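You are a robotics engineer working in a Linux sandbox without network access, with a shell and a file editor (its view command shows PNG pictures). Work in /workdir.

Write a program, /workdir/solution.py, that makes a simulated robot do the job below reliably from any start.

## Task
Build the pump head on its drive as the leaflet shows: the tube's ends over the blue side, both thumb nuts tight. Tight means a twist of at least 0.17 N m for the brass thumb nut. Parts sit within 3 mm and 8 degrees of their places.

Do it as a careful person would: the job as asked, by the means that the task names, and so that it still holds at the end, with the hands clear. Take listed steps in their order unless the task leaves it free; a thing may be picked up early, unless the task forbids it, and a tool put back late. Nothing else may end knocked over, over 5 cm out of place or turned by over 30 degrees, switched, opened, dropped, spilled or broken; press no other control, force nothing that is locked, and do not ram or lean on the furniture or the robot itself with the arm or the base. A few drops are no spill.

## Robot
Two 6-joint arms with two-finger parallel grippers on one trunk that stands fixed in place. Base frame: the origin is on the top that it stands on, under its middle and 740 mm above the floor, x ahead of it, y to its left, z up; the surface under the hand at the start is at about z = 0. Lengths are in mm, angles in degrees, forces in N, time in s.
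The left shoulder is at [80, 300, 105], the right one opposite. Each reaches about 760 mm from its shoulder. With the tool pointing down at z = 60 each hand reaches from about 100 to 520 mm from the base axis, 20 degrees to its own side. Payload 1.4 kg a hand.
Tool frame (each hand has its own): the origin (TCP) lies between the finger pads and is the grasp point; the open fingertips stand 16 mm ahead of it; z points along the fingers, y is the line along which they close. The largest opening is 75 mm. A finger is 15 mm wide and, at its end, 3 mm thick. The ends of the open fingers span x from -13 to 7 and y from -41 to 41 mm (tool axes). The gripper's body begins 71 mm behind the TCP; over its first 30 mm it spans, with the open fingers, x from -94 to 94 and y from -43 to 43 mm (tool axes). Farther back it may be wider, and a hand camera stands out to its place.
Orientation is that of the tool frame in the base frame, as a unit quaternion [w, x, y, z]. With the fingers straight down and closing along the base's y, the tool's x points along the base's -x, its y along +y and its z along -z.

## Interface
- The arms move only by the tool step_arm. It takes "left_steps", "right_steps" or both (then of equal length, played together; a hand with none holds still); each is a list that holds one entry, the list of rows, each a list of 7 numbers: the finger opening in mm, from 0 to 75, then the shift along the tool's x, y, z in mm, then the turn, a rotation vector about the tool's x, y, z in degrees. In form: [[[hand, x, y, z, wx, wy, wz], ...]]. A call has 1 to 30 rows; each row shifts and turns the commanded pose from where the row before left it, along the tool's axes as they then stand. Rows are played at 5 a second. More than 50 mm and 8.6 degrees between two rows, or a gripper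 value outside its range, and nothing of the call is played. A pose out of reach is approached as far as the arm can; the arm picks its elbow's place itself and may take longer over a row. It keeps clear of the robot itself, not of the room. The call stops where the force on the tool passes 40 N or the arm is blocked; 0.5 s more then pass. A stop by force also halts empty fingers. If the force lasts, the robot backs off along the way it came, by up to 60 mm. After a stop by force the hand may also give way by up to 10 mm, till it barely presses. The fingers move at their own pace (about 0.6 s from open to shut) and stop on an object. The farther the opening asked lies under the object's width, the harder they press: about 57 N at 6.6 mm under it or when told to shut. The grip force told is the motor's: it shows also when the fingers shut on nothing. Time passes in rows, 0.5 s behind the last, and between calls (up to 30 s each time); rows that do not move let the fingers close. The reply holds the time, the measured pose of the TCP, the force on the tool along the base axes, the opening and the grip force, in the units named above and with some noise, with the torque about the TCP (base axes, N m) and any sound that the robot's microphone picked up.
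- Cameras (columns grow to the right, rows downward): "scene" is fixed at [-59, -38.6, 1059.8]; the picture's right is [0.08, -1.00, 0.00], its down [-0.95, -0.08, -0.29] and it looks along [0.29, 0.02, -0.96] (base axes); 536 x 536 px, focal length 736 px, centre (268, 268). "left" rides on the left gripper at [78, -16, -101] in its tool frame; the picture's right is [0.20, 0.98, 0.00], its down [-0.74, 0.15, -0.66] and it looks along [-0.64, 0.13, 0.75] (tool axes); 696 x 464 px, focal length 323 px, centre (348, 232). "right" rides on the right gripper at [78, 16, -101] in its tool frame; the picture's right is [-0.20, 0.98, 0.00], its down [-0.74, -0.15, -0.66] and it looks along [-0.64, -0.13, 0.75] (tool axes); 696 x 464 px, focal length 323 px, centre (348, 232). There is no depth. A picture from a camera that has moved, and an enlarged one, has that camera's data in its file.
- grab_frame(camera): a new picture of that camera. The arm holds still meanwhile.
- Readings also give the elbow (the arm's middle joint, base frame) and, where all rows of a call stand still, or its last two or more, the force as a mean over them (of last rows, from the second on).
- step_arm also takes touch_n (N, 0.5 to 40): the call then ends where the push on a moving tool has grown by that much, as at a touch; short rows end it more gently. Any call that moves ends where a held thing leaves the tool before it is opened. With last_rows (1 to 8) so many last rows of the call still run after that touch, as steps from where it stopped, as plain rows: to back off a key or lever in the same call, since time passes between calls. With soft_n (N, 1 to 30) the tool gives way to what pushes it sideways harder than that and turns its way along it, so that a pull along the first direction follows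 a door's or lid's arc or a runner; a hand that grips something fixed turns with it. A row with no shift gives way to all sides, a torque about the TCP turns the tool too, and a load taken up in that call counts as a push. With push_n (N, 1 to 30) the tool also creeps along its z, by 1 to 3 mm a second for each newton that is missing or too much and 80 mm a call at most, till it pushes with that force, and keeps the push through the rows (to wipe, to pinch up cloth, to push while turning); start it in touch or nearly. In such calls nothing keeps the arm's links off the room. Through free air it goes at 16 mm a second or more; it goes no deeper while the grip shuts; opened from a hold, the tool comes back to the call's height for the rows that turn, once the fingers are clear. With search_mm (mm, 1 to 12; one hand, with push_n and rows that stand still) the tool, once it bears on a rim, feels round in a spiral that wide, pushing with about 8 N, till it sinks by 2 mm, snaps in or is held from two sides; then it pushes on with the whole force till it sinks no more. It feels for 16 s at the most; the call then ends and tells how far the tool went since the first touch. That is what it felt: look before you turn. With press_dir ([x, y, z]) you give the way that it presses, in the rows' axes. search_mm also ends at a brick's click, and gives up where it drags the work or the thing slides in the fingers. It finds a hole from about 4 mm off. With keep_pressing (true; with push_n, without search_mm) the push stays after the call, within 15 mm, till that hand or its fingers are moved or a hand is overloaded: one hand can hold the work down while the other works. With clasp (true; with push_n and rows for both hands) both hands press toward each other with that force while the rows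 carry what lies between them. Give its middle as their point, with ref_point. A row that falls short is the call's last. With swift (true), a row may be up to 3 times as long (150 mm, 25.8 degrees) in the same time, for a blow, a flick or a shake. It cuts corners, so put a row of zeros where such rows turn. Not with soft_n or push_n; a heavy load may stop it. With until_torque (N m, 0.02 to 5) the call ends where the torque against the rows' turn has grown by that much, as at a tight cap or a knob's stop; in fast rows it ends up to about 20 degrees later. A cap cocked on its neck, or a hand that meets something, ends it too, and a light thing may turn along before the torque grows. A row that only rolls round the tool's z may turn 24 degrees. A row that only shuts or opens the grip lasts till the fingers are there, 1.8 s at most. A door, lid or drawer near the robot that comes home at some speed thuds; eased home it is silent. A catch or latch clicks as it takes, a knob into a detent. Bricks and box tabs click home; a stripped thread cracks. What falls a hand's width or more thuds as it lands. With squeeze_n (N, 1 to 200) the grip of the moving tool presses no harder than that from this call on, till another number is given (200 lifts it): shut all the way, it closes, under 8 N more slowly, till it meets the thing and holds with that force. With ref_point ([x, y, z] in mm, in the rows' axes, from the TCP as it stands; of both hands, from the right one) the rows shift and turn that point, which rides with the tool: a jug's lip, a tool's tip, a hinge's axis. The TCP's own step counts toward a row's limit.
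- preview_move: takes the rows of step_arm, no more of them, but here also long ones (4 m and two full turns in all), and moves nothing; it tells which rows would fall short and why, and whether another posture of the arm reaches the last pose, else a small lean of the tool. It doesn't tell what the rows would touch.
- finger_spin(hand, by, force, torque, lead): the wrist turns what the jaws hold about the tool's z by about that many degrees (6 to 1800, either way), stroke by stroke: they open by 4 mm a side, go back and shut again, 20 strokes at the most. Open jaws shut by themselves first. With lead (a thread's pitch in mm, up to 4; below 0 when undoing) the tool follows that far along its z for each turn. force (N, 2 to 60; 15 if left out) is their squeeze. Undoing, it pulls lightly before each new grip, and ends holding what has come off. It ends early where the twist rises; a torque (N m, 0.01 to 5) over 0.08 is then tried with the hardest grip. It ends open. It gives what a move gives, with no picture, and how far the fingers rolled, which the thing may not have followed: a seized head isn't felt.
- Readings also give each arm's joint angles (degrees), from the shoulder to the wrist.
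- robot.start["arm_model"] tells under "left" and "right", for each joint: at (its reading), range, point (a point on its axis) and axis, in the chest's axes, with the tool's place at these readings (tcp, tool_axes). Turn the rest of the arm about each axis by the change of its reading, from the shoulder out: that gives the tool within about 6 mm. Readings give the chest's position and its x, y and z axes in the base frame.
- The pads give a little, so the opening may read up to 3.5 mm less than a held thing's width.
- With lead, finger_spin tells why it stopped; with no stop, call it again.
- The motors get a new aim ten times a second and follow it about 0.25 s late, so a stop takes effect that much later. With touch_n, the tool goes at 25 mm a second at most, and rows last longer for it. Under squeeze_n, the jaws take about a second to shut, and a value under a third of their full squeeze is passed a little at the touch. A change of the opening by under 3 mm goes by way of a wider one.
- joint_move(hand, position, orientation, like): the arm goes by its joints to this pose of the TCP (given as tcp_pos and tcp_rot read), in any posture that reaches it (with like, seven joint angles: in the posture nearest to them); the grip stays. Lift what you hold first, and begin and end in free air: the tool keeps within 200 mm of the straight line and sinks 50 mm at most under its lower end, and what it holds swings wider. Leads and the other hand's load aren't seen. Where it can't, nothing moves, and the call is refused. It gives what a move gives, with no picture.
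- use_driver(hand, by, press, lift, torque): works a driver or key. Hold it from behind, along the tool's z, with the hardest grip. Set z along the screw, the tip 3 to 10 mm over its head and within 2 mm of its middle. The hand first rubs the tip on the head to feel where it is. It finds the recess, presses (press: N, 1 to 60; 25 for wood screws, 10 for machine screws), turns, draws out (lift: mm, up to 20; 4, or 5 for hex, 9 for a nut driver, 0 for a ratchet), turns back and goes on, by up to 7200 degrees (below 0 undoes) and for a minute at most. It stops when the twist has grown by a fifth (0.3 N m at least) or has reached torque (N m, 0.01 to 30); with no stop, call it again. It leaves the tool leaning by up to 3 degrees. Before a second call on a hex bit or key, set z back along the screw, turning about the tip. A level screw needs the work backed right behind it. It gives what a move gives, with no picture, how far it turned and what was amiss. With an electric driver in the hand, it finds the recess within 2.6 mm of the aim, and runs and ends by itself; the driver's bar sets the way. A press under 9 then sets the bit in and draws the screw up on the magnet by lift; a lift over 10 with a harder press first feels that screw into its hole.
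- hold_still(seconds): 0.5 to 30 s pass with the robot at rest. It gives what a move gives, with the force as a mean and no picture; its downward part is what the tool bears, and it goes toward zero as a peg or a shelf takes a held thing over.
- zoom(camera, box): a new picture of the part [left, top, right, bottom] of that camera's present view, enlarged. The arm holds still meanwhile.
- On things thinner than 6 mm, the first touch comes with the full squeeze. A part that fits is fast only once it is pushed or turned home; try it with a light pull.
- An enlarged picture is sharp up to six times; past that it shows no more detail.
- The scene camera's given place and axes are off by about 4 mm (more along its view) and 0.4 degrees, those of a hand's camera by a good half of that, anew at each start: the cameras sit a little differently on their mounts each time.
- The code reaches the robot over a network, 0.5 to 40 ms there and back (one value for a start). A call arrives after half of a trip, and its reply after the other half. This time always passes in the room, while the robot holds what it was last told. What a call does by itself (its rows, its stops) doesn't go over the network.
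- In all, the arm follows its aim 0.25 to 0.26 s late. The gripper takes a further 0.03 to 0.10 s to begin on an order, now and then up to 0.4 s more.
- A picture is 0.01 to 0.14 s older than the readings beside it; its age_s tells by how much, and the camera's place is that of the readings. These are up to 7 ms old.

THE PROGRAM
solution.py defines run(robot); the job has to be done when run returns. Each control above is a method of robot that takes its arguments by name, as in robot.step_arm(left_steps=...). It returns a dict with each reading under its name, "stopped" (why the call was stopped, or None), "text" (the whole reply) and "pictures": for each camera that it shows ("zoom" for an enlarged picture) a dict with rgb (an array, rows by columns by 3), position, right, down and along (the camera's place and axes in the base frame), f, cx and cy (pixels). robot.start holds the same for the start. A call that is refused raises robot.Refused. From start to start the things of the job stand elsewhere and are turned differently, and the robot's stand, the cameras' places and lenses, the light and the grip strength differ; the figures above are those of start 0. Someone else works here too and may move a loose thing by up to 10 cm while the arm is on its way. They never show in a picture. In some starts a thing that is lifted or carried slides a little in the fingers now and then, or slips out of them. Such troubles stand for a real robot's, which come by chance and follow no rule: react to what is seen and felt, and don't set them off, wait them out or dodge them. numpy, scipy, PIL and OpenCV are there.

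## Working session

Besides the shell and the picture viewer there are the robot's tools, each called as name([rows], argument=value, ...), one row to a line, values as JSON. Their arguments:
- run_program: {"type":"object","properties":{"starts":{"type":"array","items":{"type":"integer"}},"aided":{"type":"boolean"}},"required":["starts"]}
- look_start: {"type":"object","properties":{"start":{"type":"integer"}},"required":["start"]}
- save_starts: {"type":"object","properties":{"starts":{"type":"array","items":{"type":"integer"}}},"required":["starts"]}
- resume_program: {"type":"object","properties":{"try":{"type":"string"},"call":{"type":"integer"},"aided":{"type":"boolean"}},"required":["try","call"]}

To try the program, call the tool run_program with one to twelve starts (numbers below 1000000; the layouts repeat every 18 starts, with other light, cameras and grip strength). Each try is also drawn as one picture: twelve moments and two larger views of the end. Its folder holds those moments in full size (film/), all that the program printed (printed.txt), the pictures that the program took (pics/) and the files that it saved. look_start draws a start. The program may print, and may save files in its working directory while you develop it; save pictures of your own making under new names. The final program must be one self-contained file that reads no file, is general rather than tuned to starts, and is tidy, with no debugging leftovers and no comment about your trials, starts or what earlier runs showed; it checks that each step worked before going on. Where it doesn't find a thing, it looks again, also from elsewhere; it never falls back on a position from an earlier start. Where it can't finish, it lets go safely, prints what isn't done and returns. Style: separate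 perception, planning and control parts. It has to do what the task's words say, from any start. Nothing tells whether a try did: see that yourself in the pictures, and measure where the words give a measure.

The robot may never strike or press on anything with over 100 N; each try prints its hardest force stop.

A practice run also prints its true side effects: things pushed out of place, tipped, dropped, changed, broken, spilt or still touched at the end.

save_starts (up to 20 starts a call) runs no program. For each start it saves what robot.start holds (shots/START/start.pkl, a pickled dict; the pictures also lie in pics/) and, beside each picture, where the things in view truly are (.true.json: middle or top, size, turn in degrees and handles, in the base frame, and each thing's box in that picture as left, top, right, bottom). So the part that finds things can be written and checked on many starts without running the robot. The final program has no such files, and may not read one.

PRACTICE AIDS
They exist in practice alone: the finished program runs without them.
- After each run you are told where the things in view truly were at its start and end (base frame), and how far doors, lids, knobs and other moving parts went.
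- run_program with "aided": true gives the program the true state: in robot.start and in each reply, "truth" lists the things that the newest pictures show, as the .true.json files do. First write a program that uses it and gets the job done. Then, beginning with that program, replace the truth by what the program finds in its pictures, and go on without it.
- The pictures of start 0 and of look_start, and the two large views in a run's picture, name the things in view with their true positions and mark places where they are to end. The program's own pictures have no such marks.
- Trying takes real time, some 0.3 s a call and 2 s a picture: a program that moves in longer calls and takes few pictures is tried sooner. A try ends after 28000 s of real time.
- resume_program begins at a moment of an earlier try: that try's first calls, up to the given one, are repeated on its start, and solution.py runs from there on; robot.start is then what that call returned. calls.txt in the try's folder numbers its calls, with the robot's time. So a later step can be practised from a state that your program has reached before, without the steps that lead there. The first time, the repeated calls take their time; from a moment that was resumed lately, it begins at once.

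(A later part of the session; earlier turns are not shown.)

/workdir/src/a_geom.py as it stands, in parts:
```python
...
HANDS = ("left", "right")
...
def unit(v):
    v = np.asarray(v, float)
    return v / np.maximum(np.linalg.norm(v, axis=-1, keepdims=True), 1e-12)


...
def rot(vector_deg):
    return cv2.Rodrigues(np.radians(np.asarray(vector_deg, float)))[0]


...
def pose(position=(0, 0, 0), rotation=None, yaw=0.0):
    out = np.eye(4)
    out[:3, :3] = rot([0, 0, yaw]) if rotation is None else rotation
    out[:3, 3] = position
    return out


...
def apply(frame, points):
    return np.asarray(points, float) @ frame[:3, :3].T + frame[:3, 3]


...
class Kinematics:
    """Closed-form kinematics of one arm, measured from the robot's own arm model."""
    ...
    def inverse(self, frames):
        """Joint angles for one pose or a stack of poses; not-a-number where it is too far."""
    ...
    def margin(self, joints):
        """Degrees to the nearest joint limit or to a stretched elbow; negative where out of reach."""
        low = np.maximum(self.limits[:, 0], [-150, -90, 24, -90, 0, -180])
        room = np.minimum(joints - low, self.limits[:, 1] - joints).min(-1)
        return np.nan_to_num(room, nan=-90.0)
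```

run_program(starts=[3])

```text
start 3: the program ran to its end; ended at 25 s after 44 calls; force stops 1, the hardest at 40 N; side effects: none; picture: runs/006_start3/film.png
truly, at the start (base frame, mm): spare pump drive middle [310.0, 82.0, 53.0], turned -86.0 degrees; pump rotor middle [238.0, 332.0, 20.0], turned 0.0 degrees; pump roller middle [193.0, 141.0, 8.0], turned -20.0 degrees; pump roller middle [469.0, 138.0, 8.0], turned -70.0 degrees; pump roller middle [142.0, 210.0, 8.0], turned -1.0 degrees; roller keeper disc middle [360.0, 253.0, 18.0], turned -108.0 degrees; tube track middle [140.0, 30.0, 17.0], turned 51.0 degrees; pump head cover middle [437.0, 16.0, 12.0], turned -96.0 degrees; brass thumb nut middle [429.0, -296.0, 14.0], turned -108.0 degrees; brass thumb nut middle [312.0, -261.0, 14.0], turned -132.0 degrees; rotor parts board middle [327.0, 300.0, 8.0], turned -88.0 degrees; pump housing board middle [343.0, -204.0, 8.0], turned -86.0 degrees; white spill cloth middle [339.0, 558.0, 18.0], its own corners [[412.0, 577.0, 3.0], [294.0, 517.0, 3.0], [215.0, 623.0, 3.0], [455.0, 621.0, 3.0]], 45% lying open; yellow spill cloth middle [526.0, 534.0, 21.0], its own corners [[548.0, 569.0, 3.0], [513.0, 638.0, 14.0], [442.0, 504.0, 3.0], [577.0, 412.0, 3.0]], 36% lying open; pump leaflet middle [616.0, 97.0, 133.0], turned -94.0 degrees
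truly, at the end (base frame, mm): spare pump drive middle [269.0, 67.0, 53.0], turned -69.0 degrees; pump roller middle [193.0, 141.0, 8.0], turned -20.0 degrees; pump roller middle [469.0, 138.0, 8.0], turned -70.0 degrees; pump roller middle [142.0, 210.0, 8.0], turned -1.0 degrees; roller keeper disc middle [360.0, 253.0, 18.0], turned -108.0 degrees; tube track middle [138.0, 29.0, 17.0], turned 52.0 degrees; pump head cover middle [437.0, 16.0, 12.0], turned -96.0 degrees; brass thumb nut middle [312.0, -261.0, 14.0], turned -132.0 degrees; pump housing board middle [343.0, -204.0, 8.0], turned -86.0 degrees; rotor parts board middle [327.0, 300.0, 8.0], turned -88.0 degrees; pump leaflet middle [616.0, 97.0, 133.0], turned -94.0 degrees
left [250, 330, 75] 0 0 [ -7.2  -6.7 122.4  64.4  90.   -7.2] 23.629822475737868
    1.3 [251.2, 328.7, 75.5] [ 0.14  0.54 -0.57  0.33 -0.1   0.24] None
left [360, 253, 70] 0 0 [ 7.8 17.5 96.9 65.6 90.   7.8] 22.38680627837725
    2.4 [357.7, 253.7, 71.5] [-0.32 -0.68  0.59 -0.01 -0.4  -0.32] None
left [193, 151, 60] -60 0 [ 50.4  -4.3 123.7  60.6  90.   -9.6] 27.390736353964094
    3.7 [243.2, 155.1, 87.7] [-3.11 -2.5  -4.2  -2.01 10.   -0.31] None
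left [193, 151, 130] -60 0 [ 50.4  -6.3 109.4  76.9  90.   -9.6] 11.099929497137666
    4.7 [195.0, 153.9, 127.2] [-0.01 -0.06  0.66 -0.5   1.1  -0.31] None
left [310, 92, 140] -40 5 [39.8 17.  80.9 77.1 90.  -0.2] 10.893973894782377
    5.7 [308.3, 93.3, 141.0] [ 0.18 -0.72  0.73 -0.21  0.42 -0.32] None
left [310, 92, 140] -120 0 [ 47.2  14.   85.4  80.6  90.  -72.8] 7.398569719072071
    7.0 [313.7, 90.8, 137.2] [-0.21  1.06 -0.66 -0.2   0.2   0.49] None
left [310, 92, 140] 40 0 [32.4 14.1 85.2 80.6 90.  72.4] 7.373022901153547
    8.7 [309.2, 89.7, 137.4] [ 0.41  0.56 -0.03 -0.03  0.1  -0.19] None
left [150, 50, 130] -60 0 [68.8  8.1 94.8 77.1 90.   8.8] 10.871802337343311
    9.9 [151.1, 47.3, 128.5] [-0.28  0.93 -0.6   0.07 -0.3   0.22] None
left [150, 50, 80] -60 0 [ 68.8   9.  105.2  65.9  90.    8.8] 22.14643767487479
    10.7 [149.8, 48.1, 82.8] [ 0.02  0.03 -0.67  0.45 -0.1   0.42] None
left [300, 300, 130] 0 0 [1.000e-01 2.500e+00 1.009e+02 7.660e+01 9.000e+01 1.000e-01] 11.406776127988323
    11.9 [206.1, 77.5, 89.1] [54.55  5.55  3.14 -9.39 -1.3   7.75] stopped (left hand): the force on the tool passed its limit at 40 N (the readings are from after the stop); the commanded pose is now the measured one
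right [312, -261, 60] 0 0 [  7.5   7.7 111.4  61.   90.    7.5] 27.0286085994192
    13.1 [313.9, -260.5, 59.7] [-0.16  0.85 -0.88  0.43 -0.4  -0.16] None
right [312, -261, 130] 0 0 [ 7.5  5.7 97.5 76.8 90.   7.5] 11.183522821709445
    14.1 [311.3, -261.0, 125.7] [-0.16  0.49  0.63 -0.42 -0.4  -0.16] None
```

```bash
cd /workdir; cat > tmp/t.py <<'E'
import pickle,numpy as np
from PIL import Image
L=pickle.load(open('runs/006_start3/log.pkl','rb'))
for n,h,r,p,z in L: print(n,h,z['rgb'].shape,z['f'],r[h+'_grip_width'])
def fit(a):
    o=np.zeros((464,696,3),np.uint8);o[:a.shape[0],:a.shape[1]]=a[:464,:696];return o
I={n+h[0]:(fit(p['rgb']),fit(z['rgb'])) for n,h,r,p,z in L}
Image.fromarray(np.vstack([np.hstack(I[k]) for k in ['rotorl','discl','nutr']])).save('tmp/a.png')
Image.fromarray(np.vstack([np.hstack(I[k]) for k in ['drivel','drive2l','trackl']])).save('tmp/b.png')
Image.fromarray(np.vstack([np.hstack([I[f'grip{w}r'][0] for w in ws]) for ws in [(75,50),(18,0)]])).save('tmp/c.png')
E
python3 tmp/t.py
```

```text
rotor left (464, 696, 3) 990.1 75.0
disc left (464, 696, 3) 1012.4 75.0
roller left (464, 696, 3) 1677.3 73.5
drive left (464, 696, 3) 657.2 75.0
drive2 left (464, 696, 3) 660.1 75.0
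drive3 left (464, 696, 3) 638.5 75.0
track left (464, 696, 3) 672.9 75.0
nut right (464, 696, 3) 1539.5 75.0
grip75 left (464, 696, 3) 322.9 75.0
grip50 left (464, 696, 3) 322.9 50.1
grip18 left (464, 696, 3) 322.9 18.0
grip0 left (464, 696, 3) 322.9 0.0
grip75 right (464, 696, 3) 322.9 75.0
grip50 right (464, 696, 3) 322.9 50.1
grip18 right (464, 696, 3) 322.9 18.0
grip0 right (464, 696, 3) 322.9 0.0
```

View /workdir/tmp/a.png

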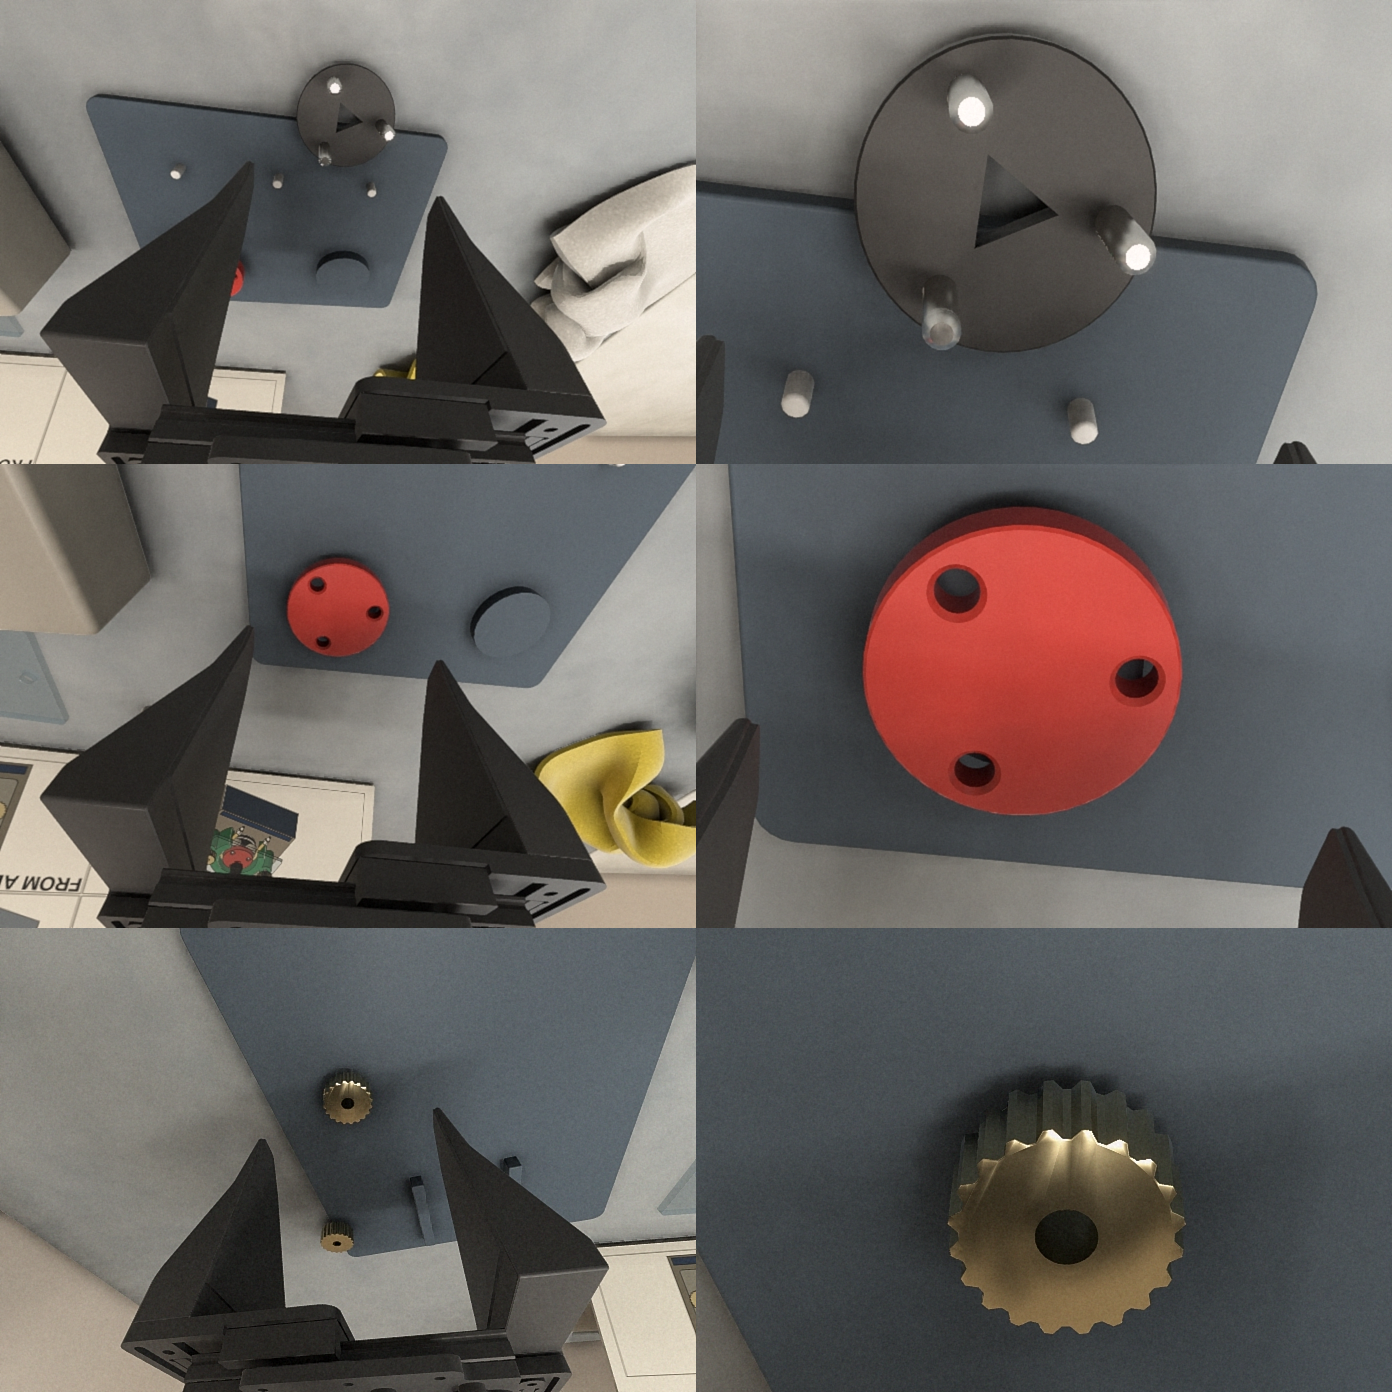

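View /workdir/tmp/b.png

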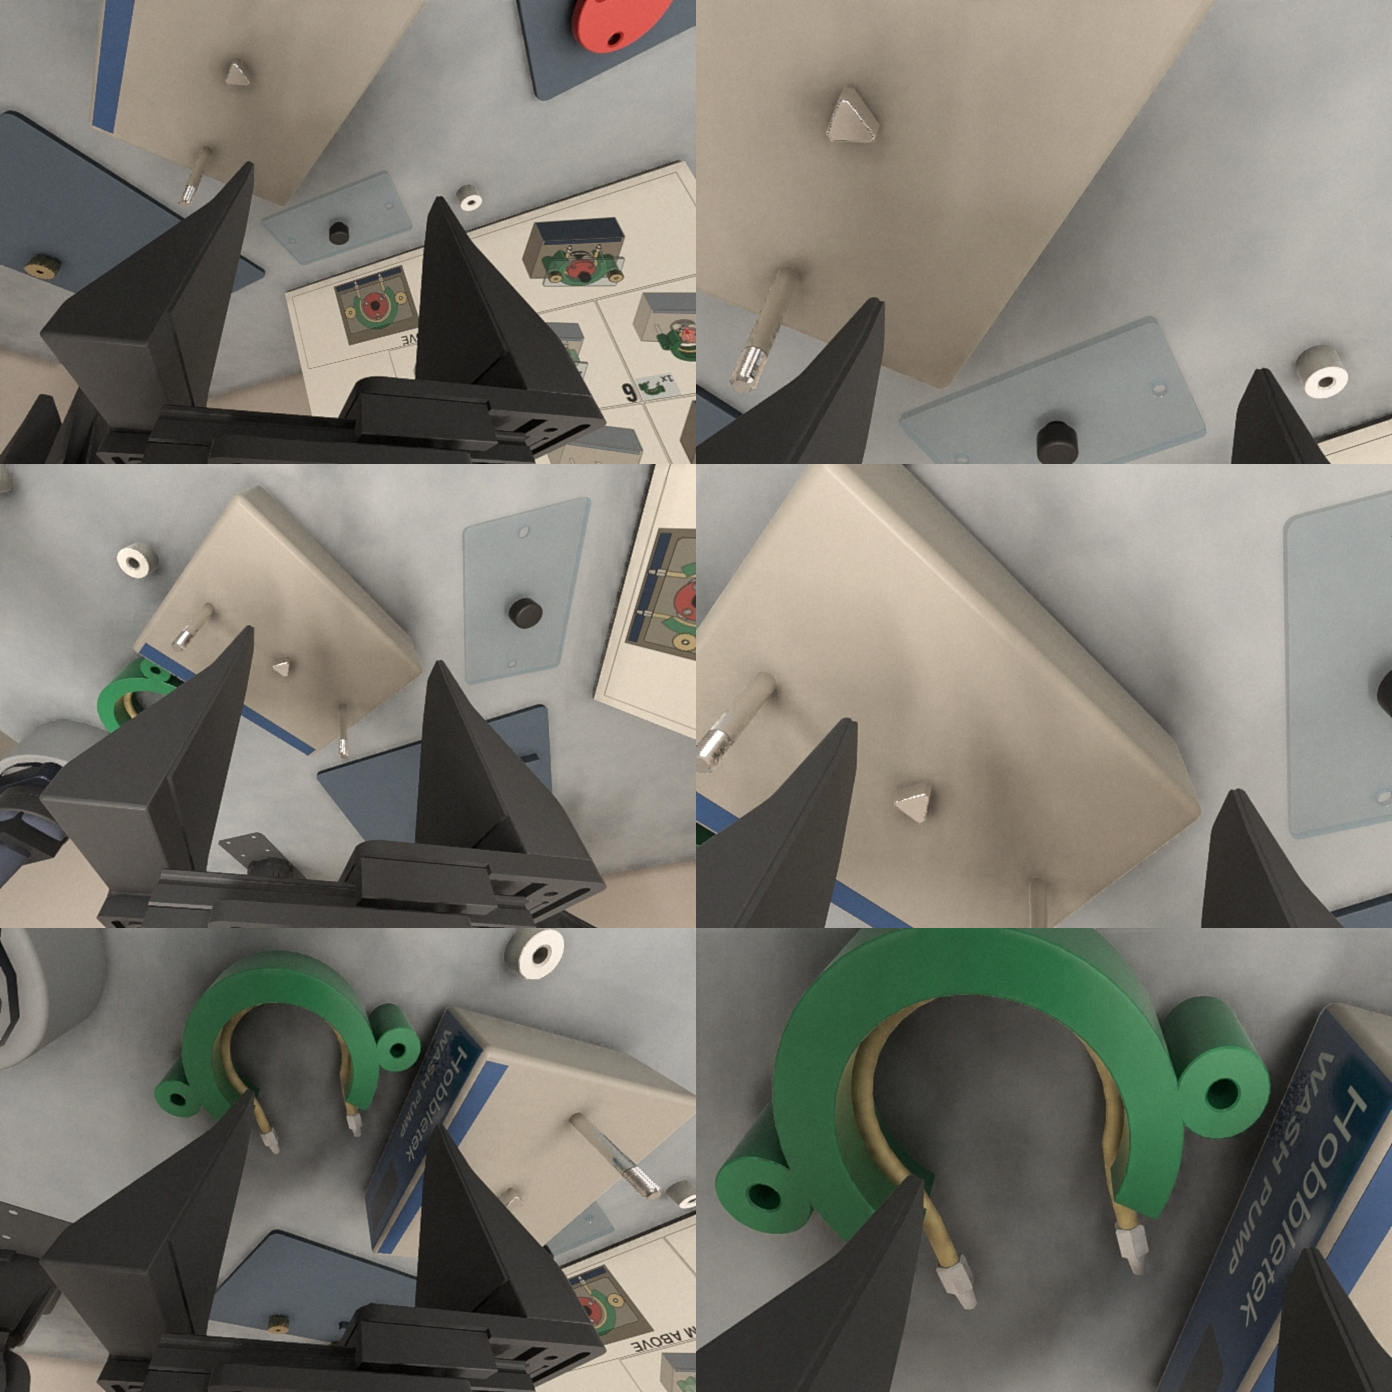

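View /workdir/tmp/c.png

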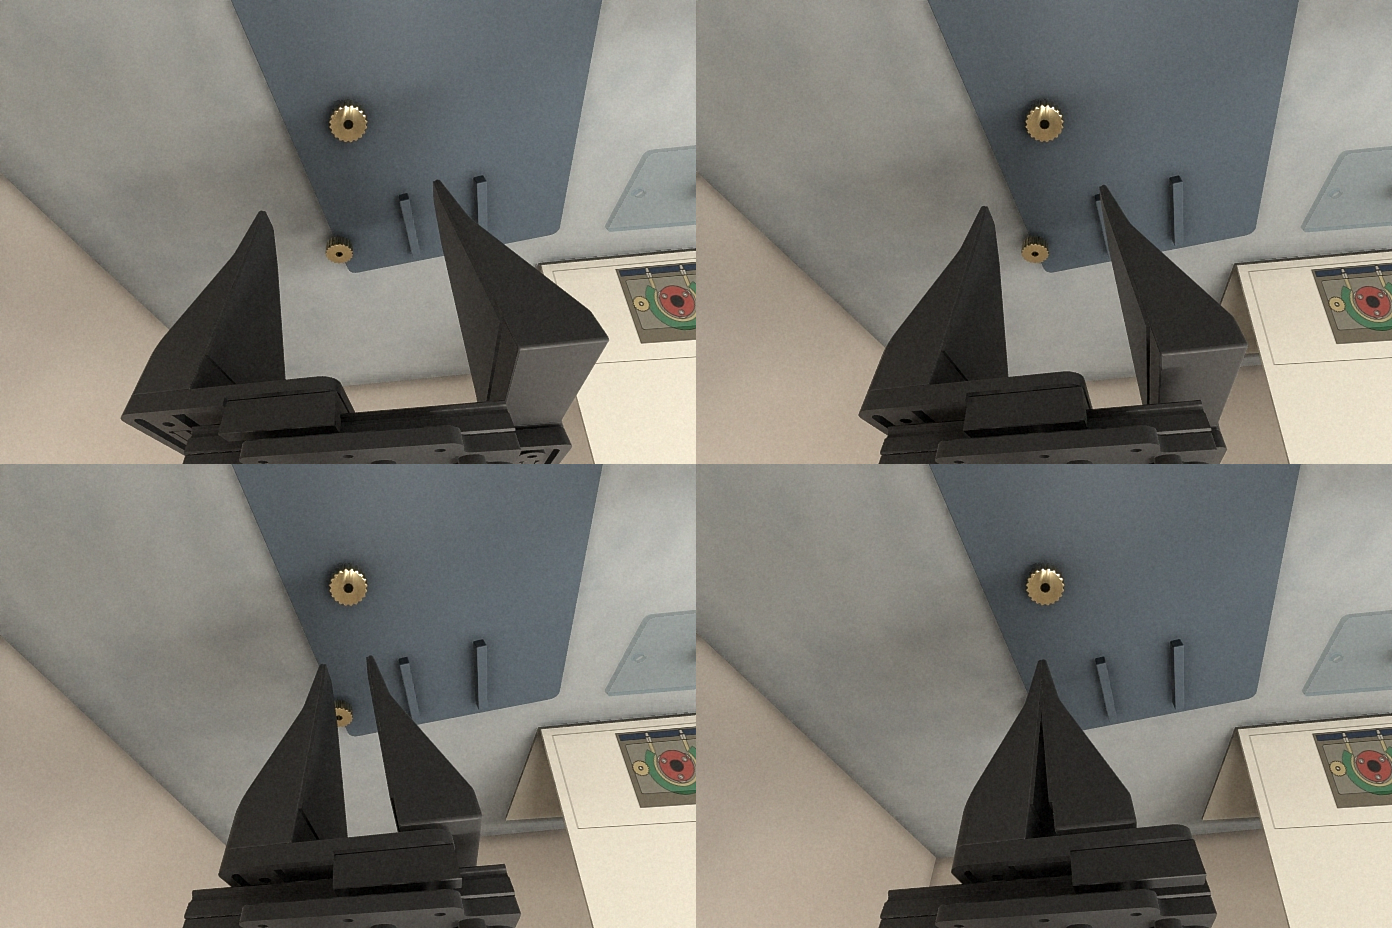

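```bash
cd /workdir; cat > exp/common.py <<'E'
import pickle
np.set_printoptions(precision=2,suppress=True,linewidth=200)
def quat(R):
    q=Rotation.from_matrix(R).as_quat();return [float(q[3]),*map(float,q[:3])]
def proj(p,X):
    d=np.asarray(X,float)-p['position'];z=d@p['along']
    return np.stack([p['cx']+p['f']*(d@p['right'])/z,p['cy']+p['f']*(d@p['down'])/z],-1)
def tcp(r,h):
    q=r[h+'_tcp_rot'];return pose(r[h+'_tcp_pos'],Rotation.from_quat([*q[1:],q[0]]).as_matrix())
E
cat > exp/e2.py <<'E'
def run(robot):
    K={h:Kinematics(robot.start['arm_model'][h],np.array(robot.start['chest position'])) for h in HANDS}
    log=[];sc=robot.start['pictures']['scene']
    h='left'
    P=np.array([280,440,145.])
    v=unit(P+[0,0,50]-sc['position']);az=math.degrees(math.atan2(v[1],v[0]));print(v,az)
    el=math.degrees(math.asin(-v[2]))
    for name,R in [('y',rot([0,0,az+90])@rot([-el,0,0])@rot([0,180,0])),('x',rot([0,0,az])@rot([0,180-el*0,0]))]:
        T=pose(P,R);q=K[h].inverse(T);print(q,K[h].margin(q),R.T@v)
        robot.joint_move(hand=h,position=[float(x) for x in P],orientation=quat(R),like=[float(x) for x in np.insert(q,2,0)])
        for w in (75,25):
            r=robot.step_arm(**{h+'_steps':[[[w,0,0,0,0,0,0]]*3]})
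            u=proj(sc,P+[0,0,75]);a=130*sc['f']/np.linalg.norm(P-sc['position'])
            z=robot.zoom(camera='scene',box=[int(x) for x in (u[0]-a,u[1]-a,u[0]+a,u[1]+a)])['pictures']['zoom']
            log.append((name,w,tcp(r,h),z))
    pickle.dump(log,open('log.pkl','wb'))
E
cat src/a_geom.py exp/common.py exp/e2.py > solution.py
```

```text
(no output)
```

run_program(starts=[9])

```text
start 9: the program crashed; ended at 2 s after 3 calls; force stops 0; side effects: none; picture: runs/007_start9/film.png
truly, at the start (base frame, mm): spare pump drive middle [231.0, -32.0, 53.0], turned 179.0 degrees; pump rotor middle [202.0, 285.0, 19.0], turned 94.0 degrees; pump roller middle [457.0, 63.0, 8.0], turned 101.0 degrees; pump roller middle [446.0, -61.0, 8.0], turned -110.0 degrees; pump roller middle [368.0, 32.0, 8.0], turned -135.0 degrees; roller keeper disc middle [346.0, 161.0, 18.0], turned -107.0 degrees; tube track middle [213.0, -467.0, 17.0], turned -45.0 degrees; pump head cover middle [442.0, -353.0, 23.0], turned 17.0 degrees; brass thumb nut middle [362.0, -22.0, 8.0], turned 173.0 degrees; pump housing board middle [343.0, -293.0, 8.0], turned -87.0 degrees; rotor parts board middle [311.0, 207.0, 8.0], turned -87.0 degrees; white spill cloth middle [339.0, 458.0, 18.0], its own corners [[412.0, 477.0, 3.0], [294.0, 417.0, 3.0], [215.0, 523.0, 3.0], [455.0, 521.0, 3.0]], 45% lying open; yellow spill cloth middle [526.0, 434.0, 21.0], its own corners [[548.0, 469.0, 3.0], [513.0, 538.0, 14.0], [442.0, 404.0, 3.0], [577.0, 312.0, 3.0]], 36% lying open; pump leaflet middle [615.0, -21.0, 133.0], turned -87.0 degrees
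truly, at the end (base frame, mm): spare pump drive middle [231.0, -32.0, 53.0], turned 179.0 degrees; pump rotor middle [202.0, 285.0, 19.0], turned 94.0 degrees; pump roller middle [457.0, 63.0, 8.0], turned 101.0 degrees; pump roller middle [446.0, -61.0, 8.0], turned -110.0 degrees; pump roller middle [368.0, 32.0, 8.0], turned -135.0 degrees; roller keeper disc middle [346.0, 161.0, 18.0], turned -107.0 degrees; tube track middle [213.0, -467.0, 17.0], turned -45.0 degrees; pump head cover middle [442.0, -353.0, 23.0], turned 17.0 degrees; brass thumb nut middle [362.0, -22.0, 8.0], turned 173.0 degrees; pump housing board middle [343.0, -293.0, 8.0], turned -87.0 degrees; white spill cloth middle [339.0, 458.0, 18.0], its own corners [[412.0, 477.0, 3.0], [294.0, 417.0, 3.0], [215.0, 523.0, 3.0], [455.0, 521.0, 3.0]], 45% lying open; rotor parts board middle [311.0, 207.0, 8.0], turned -87.0 degrees; yellow spill cloth middle [526.0, 434.0, 21.0], its own corners [[548.0, 469.0, 3.0], [513.0, 538.0, 14.0], [442.0, 404.0, 3.0], [577.0, 312.0, 3.0]], 36% lying open; pump leaflet middle [615.0, -21.0, 133.0], turned -87.0 degrees
[ 0.67 -0.7  -0.26] -46.11551437988033
[-42.17   5.93  95.12  78.5   75.21   1.78] 9.498783174443687 [-0.   -0.87  0.49]
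Traceback (most recent call last):
  File "solution.py", line 149, in run
    z=robot.zoom(camera='scene',box=[int(x) for x in (u[0]-a,u[1]-a,u[0]+a,u[1]+a)])['pictures']['zoom']
      ~~~~~~~~~~^^^^^^^^^^^^^^^^^^^^^^^^^^^^^^^^^^^^^^^^^^^^^^^^^^^^^^^^^^^^^^^^^^^^
Refused: -75 is not a number from 0 to 536
```

```bash
cd /workdir; cat > exp/e2.py <<'E'
def run(robot):
    K={h:Kinematics(robot.start['arm_model'][h],np.array(robot.start['chest position'])) for h in HANDS}
    log=[];sc=robot.start['pictures']['scene']
    h='left'
    P=np.array([340,330,140.])
    v=unit(P+[0,0,50]-sc['position']);az=math.degrees(math.atan2(v[1],v[0]));print(v,az)
    el=math.degrees(math.asin(-v[2]))
    for name,R in [('y',rot([0,0,az+90])@rot([el,0,0])@rot([0,180,0])),('x',rot([0,0,az])@rot([0,180-10,0]))]:
        T=pose(P,R);q=K[h].inverse(T);print(q,K[h].margin(q),R.T@v)
        robot.joint_move(hand=h,position=[float(x) for x in P],orientation=quat(R),like=[float(x) for x in np.insert(q,2,0)])
        for w in (75,25):
            r=robot.step_arm(**{h+'_steps':[[[w,0,0,0,0,0,0]]*3]})
            u=proj(sc,P-75*R[:,2]-15*R[:,0]);a=130*sc['f']/np.linalg.norm(P-sc['position'])
            z=robot.zoom(camera='scene',box=[int(np.clip(x,0,536)) for x in (u[0]-a,u[1]-a,u[0]+a,u[1]+a)])['pictures']['zoom']
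            log.append((name,w,tcp(r,h),z))
    pickle.dump(log,open('log.pkl','wb'))
E
cat src/a_geom.py exp/common.py exp/e2.py > solution.py
```

```text
(no output)
```

run_program(starts=[11])

```text
start 11: the program crashed; ended at 0 s after 1 calls; force stops 0; side effects: none; picture: runs/008_start11/film.png
truly, at the start (base frame, mm): spare pump drive middle [217.0, -3.0, 53.0], turned 174.0 degrees; pump rotor middle [414.0, 304.0, 20.0], turned -95.0 degrees; pump roller middle [457.0, 73.0, 8.0], turned -7.0 degrees; pump roller middle [353.0, 66.0, 8.0], turned -173.0 degrees; pump roller middle [282.0, 278.0, 14.0], turned 69.0 degrees; roller keeper disc middle [380.0, 157.0, 18.0], turned -116.0 degrees; tube track middle [258.0, -199.0, 21.0], turned -45.0 degrees; pump head cover middle [208.0, -413.0, 17.0], turned 147.0 degrees; brass thumb nut middle [429.0, -117.0, 8.0], turned 72.0 degrees; brass thumb nut middle [335.0, -397.0, 14.0], turned -11.0 degrees; pump housing board middle [332.0, -302.0, 8.0], turned -87.0 degrees; rotor parts board middle [353.0, 208.0, 8.0], turned -96.0 degrees; white spill cloth middle [339.0, 458.0, 18.0], its own corners [[412.0, 477.0, 3.0], [294.0, 417.0, 3.0], [215.0, 523.0, 3.0], [455.0, 521.0, 3.0]], 45% lying open; yellow spill cloth middle [526.0, 434.0, 21.0], its own corners [[548.0, 469.0, 3.0], [513.0, 538.0, 14.0], [442.0, 404.0, 3.0], [577.0, 312.0, 3.0]], 36% lying open; pump leaflet middle [619.0, -15.0, 133.0], turned -92.0 degrees
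truly, at the end (base frame, mm): spare pump drive middle [217.0, -3.0, 53.0], turned 174.0 degrees; pump rotor middle [414.0, 304.0, 20.0], turned -95.0 degrees; pump roller middle [457.0, 73.0, 8.0], turned -7.0 degrees; pump roller middle [353.0, 66.0, 8.0], turned -173.0 degrees; pump roller middle [282.0, 278.0, 14.0], turned 69.0 degrees; roller keeper disc middle [380.0, 157.0, 18.0], turned -116.0 degrees; tube track middle [258.0, -199.0, 21.0], turned -45.0 degrees; pump head cover middle [208.0, -413.0, 17.0], turned 147.0 degrees; brass thumb nut middle [429.0, -117.0, 8.0], turned 72.0 degrees; brass thumb nut middle [335.0, -397.0, 14.0], turned -11.0 degrees; pump housing board middle [332.0, -302.0, 8.0], turned -87.0 degrees; rotor parts board middle [353.0, 208.0, 8.0], turned -96.0 degrees; white spill cloth middle [339.0, 458.0, 18.0], its own corners [[412.0, 477.0, 3.0], [294.0, 417.0, 3.0], [215.0, 523.0, 3.0], [455.0, 521.0, 3.0]], 45% lying open; yellow spill cloth middle [526.0, 434.0, 21.0], its own corners [[548.0, 469.0, 3.0], [513.0, 538.0, 14.0], [442.0, 404.0, 3.0], [577.0, 312.0, 3.0]], 36% lying open; pump leaflet middle [619.0, -15.0, 133.0], turned -92.0 degrees
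[ 0.58 -0.76 -0.29] -52.78675724145913
[ -3.11  18.77  81.05  89.69 103.71  35.25] -1.6859668718095833 [ 0. -1. -0.]
Traceback (most recent call last):
  File "solution.py", line 145, in run
    robot.joint_move(hand=h,position=[float(x) for x in P],orientation=quat(R),like=[float(x) for x in np.insert(q,2,0)])
    ~~~~~~~~~~~~~~~~^^^^^^^^^^^^^^^^^^^^^^^^^^^^^^^^^^^^^^^^^^^^^^^^^^^^^^^^^^^^^^^^^^^^^^^^^^^^^^^^^^^^^^^^^^^^^^^^^^^^^
Refused: it found no way there; nothing moved
```

```bash
cd /workdir; sed -i 's/P=np.array(\[340,330,140.\])/P=np.array([320,330,115.])/' exp/e2.py; cat src/a_geom.py exp/common.py exp/e2.py > solution.py
```

```text
(no output)
```

run_program(starts=[11])

```text
start 11: the program ran to its end; ended at 8 s after 10 calls; force stops 0; side effects: none; picture: runs/009_start11/film.png
truly, at the start (base frame, mm): spare pump drive middle [217.0, -3.0, 53.0], turned 174.0 degrees; pump rotor middle [414.0, 304.0, 20.0], turned -95.0 degrees; pump roller middle [457.0, 73.0, 8.0], turned -7.0 degrees; pump roller middle [353.0, 66.0, 8.0], turned -173.0 degrees; pump roller middle [282.0, 278.0, 14.0], turned 69.0 degrees; roller keeper disc middle [380.0, 157.0, 18.0], turned -116.0 degrees; tube track middle [258.0, -199.0, 21.0], turned -45.0 degrees; pump head cover middle [208.0, -413.0, 17.0], turned 147.0 degrees; brass thumb nut middle [429.0, -117.0, 8.0], turned 72.0 degrees; brass thumb nut middle [335.0, -397.0, 14.0], turned -11.0 degrees; pump housing board middle [332.0, -302.0, 8.0], turned -87.0 degrees; rotor parts board middle [353.0, 208.0, 8.0], turned -96.0 degrees; white spill cloth middle [339.0, 458.0, 18.0], its own corners [[412.0, 477.0, 3.0], [294.0, 417.0, 3.0], [215.0, 523.0, 3.0], [455.0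, 521.0, 3.0]], 45% lying open; yellow spill cloth middle [526.0, 434.0, 21.0], its own corners [[548.0, 469.0, 3.0], [513.0, 538.0, 14.0], [442.0, 404.0, 3.0], [577.0, 312.0, 3.0]], 36% lying open; pump leaflet middle [619.0, -15.0, 133.0], turned -92.0 degrees
truly, at the end (base frame, mm): spare pump drive middle [217.0, -3.0, 53.0], turned 174.0 degrees; pump rotor middle [414.0, 304.0, 20.0], turned -95.0 degrees; pump roller middle [457.0, 73.0, 8.0], turned -7.0 degrees; pump roller middle [353.0, 66.0, 8.0], turned -173.0 degrees; pump roller middle [282.0, 278.0, 14.0], turned 69.0 degrees; roller keeper disc middle [380.0, 157.0, 18.0], turned -116.0 degrees; tube track middle [258.0, -199.0, 21.0], turned -45.0 degrees; pump head cover middle [208.0, -413.0, 17.0], turned 147.0 degrees; brass thumb nut middle [429.0, -117.0, 8.0], turned 72.0 degrees; brass thumb nut middle [335.0, -397.0, 14.0], turned -11.0 degrees; pump housing board middle [332.0, -302.0, 8.0], turned -87.0 degrees; white spill cloth middle [339.0, 458.0, 18.0], its own corners [[412.0, 477.0, 3.0], [294.0, 417.0, 3.0], [215.0, 523.0, 3.0], [455.0, 521.0, 3.0]], 45% lying open; rotor parts board middle [353.0, 208.0, 8.0], turned -96.0 degrees; yellow spill cloth middle [526.0, 434.0, 21.0], its own corners [[548.0, 469.0, 3.0], [513.0, 538.0, 14.0], [442.0, 404.0, 3.0], [577.0, 312.0, 3.0]], 36% lying open; pump leaflet middle [619.0, -15.0, 133.0], turned -92.0 degrees; folded teal scrub top middle [169.0, 736.0, 29.0], turned -89.0 degrees
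[ 0.56 -0.77 -0.31] -53.79054318281394
[ -2.44  14.97  92.06  83.37 105.1   35.15] 4.63410738552345 [-0. -1.  0.]
[ -3.88  -2.11 107.87  68.86  81.56 -57.27] 19.144052946283594 [-0.88  0.    0.47]
```

```bash
cd /workdir; cat > tmp/t.py <<'E'
exec(open('src/a_geom.py').read());exec(open('exp/common.py').read())
L=pickle.load(open('runs/009_start11/log.pkl','rb'))
ims=[]
for n,w,T,z in L:
    im=cv2.resize(np.clip((z['rgb']/255.)**0.6*255,0,255).astype(np.uint8),None,fx=1.4,fy=1.4,interpolation=cv2.INTER_CUBIC)
    P=lambda X:tuple(int(v) for v in proj(z,apply(T,X))*1.4)
    for a in range(-100,101,20):
        for b in range(-200,21,20):
            X=[a,0,b] if n=='y' else [0,a,b]
            cv2.circle(im,P(X),2,(255,0,0) if a and b else (0,255,0),-1)
            if b==20: cv2.putText(im,str(a),P(X),0,.4,(0,0,255))
            if a==100: cv2.putText(im,str(b),P(X),0,.4,(0,0,255))
    ims.append(im)
cv2.imwrite('tmp/a.png',np.vstack([np.hstack([ims[0],ims[1]]),np.hstack([ims[2],ims[3]])])[...,::-1])
E
python3 tmp/t.py
```

```text
(no output)
```

View /workdir/tmp/a.png

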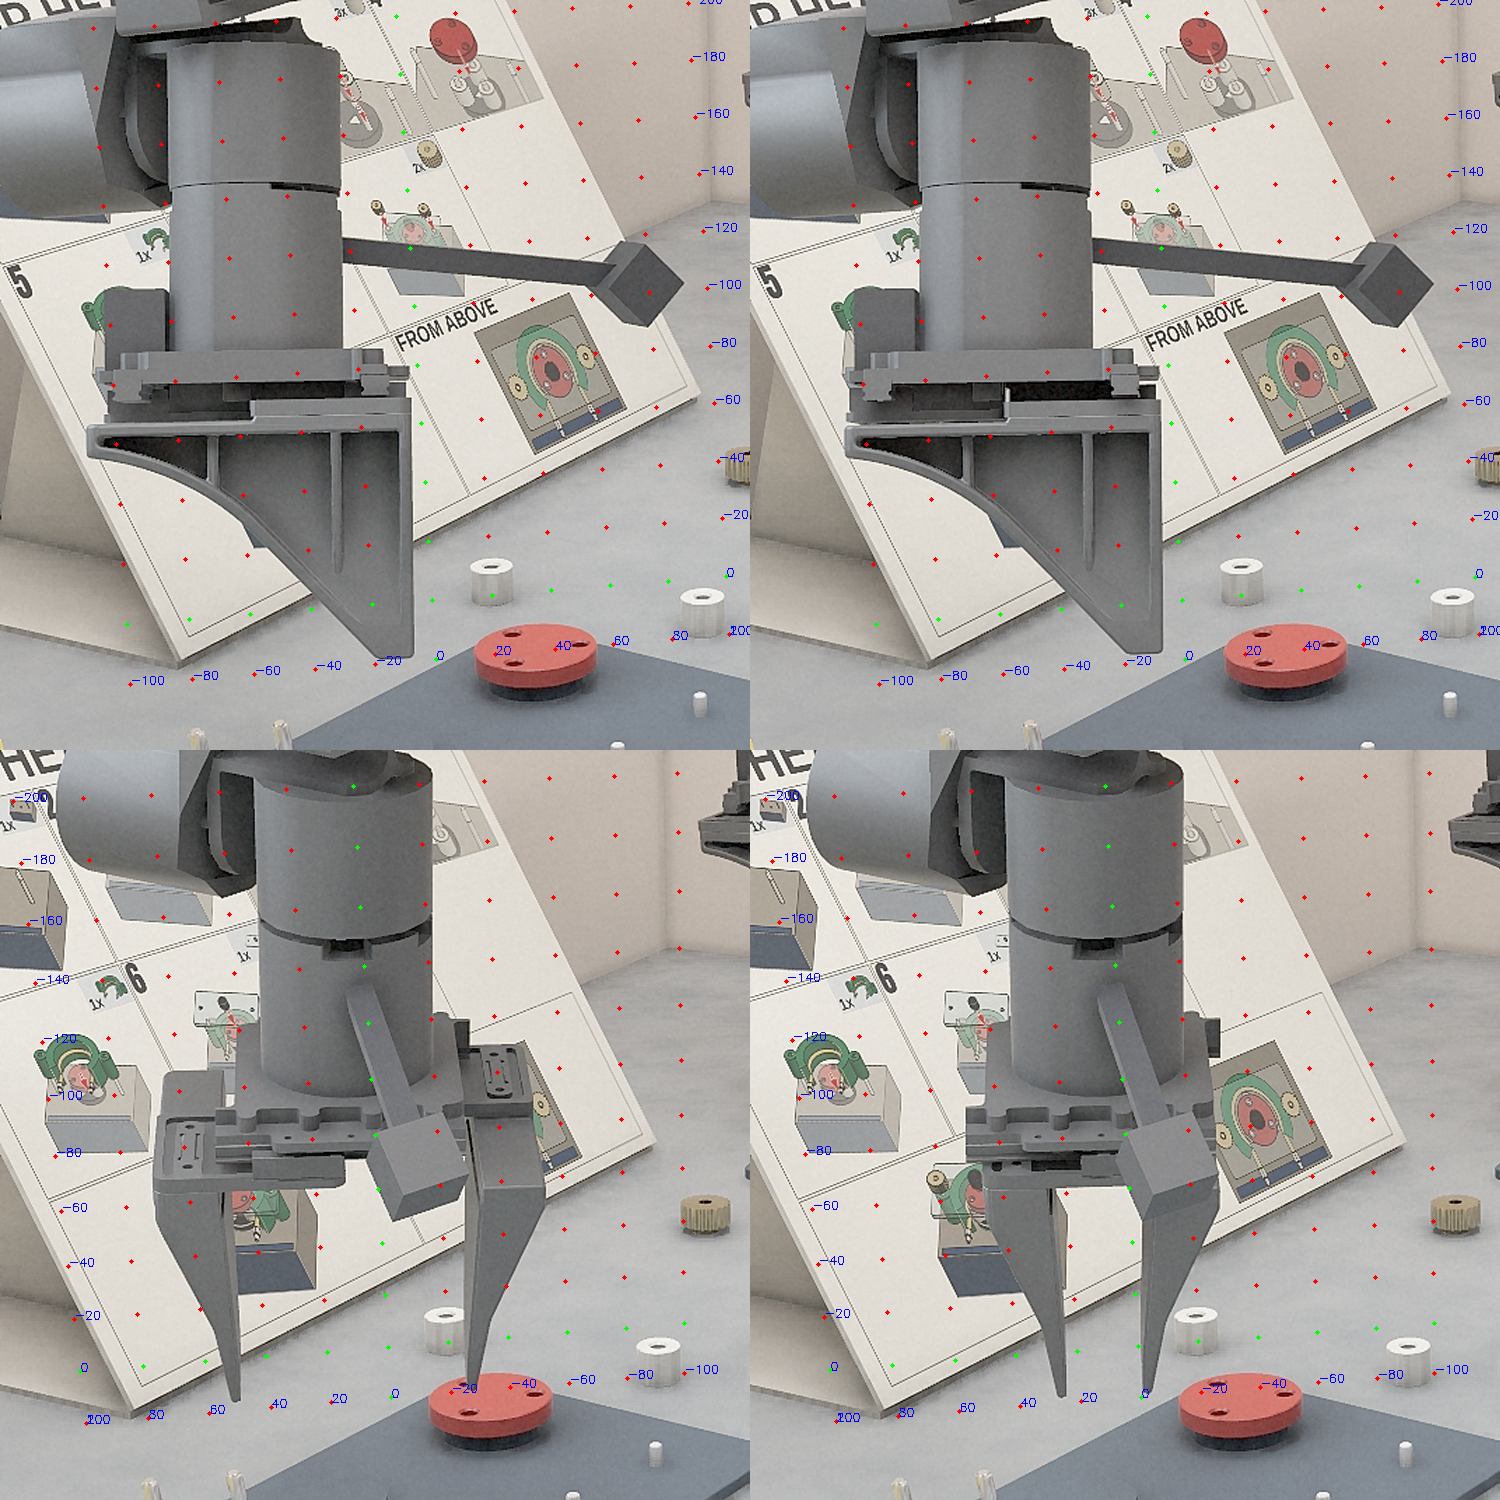

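```bash
cd /workdir; cat > tmp/rect.py <<'E'
exec(open('src/a_geom.py').read());exec(open('exp/common.py').read())
import json
from PIL import Image
def load(path):
    p={k:np.array(v) if isinstance(v,list) else v for k,v in json.load(open(path+'.json')).items()}
    p['rgb']=np.array(Image.open(path+'.png').convert('RGB'));return p
def rect(p,T,half,s):
    g=(np.arange(int(2*half*s))+.5)/s-half
    X,Y=np.meshgrid(g,-g);W=apply(T,np.stack([X,Y,0*X],-1));u=(proj(p,W)-.5).astype(np.float32)
    im=cv2.remap(p['rgb'],u[...,0],u[...,1],cv2.INTER_CUBIC)
    for a in range(-int(half//10)*10,int(half)+1,10):
        for b in range(-int(half//10)*10,int(half)+1,10):
            cv2.circle(im,(int((a+half)*s),int((half-b)*s)),1,(255,0,255) if a and b else (255,255,0),-1)
    return im
if __name__=='__main__':
    d='runs/003_start12/pics/'
    a=rect(load(d+'005_zoom'),pose([391,39,60],yaw=23),85,4.4)
    b=rect(load(d+'006_zoom'),pose([194,-212,39],yaw=177),85,4.4)
    c=rect(load(d+'007_zoom'),pose([182,45,4],yaw=104),85,4.4)
    e=rect(load(d+'008_zoom'),pose([367,269,22],yaw=-110),42.5,8.8)
    Image.fromarray(np.vstack([np.hstack([a,b]),np.hstack([c,e])])).save('tmp/a.png')
E
python3 tmp/rect.py
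```

```text
(no output)
```

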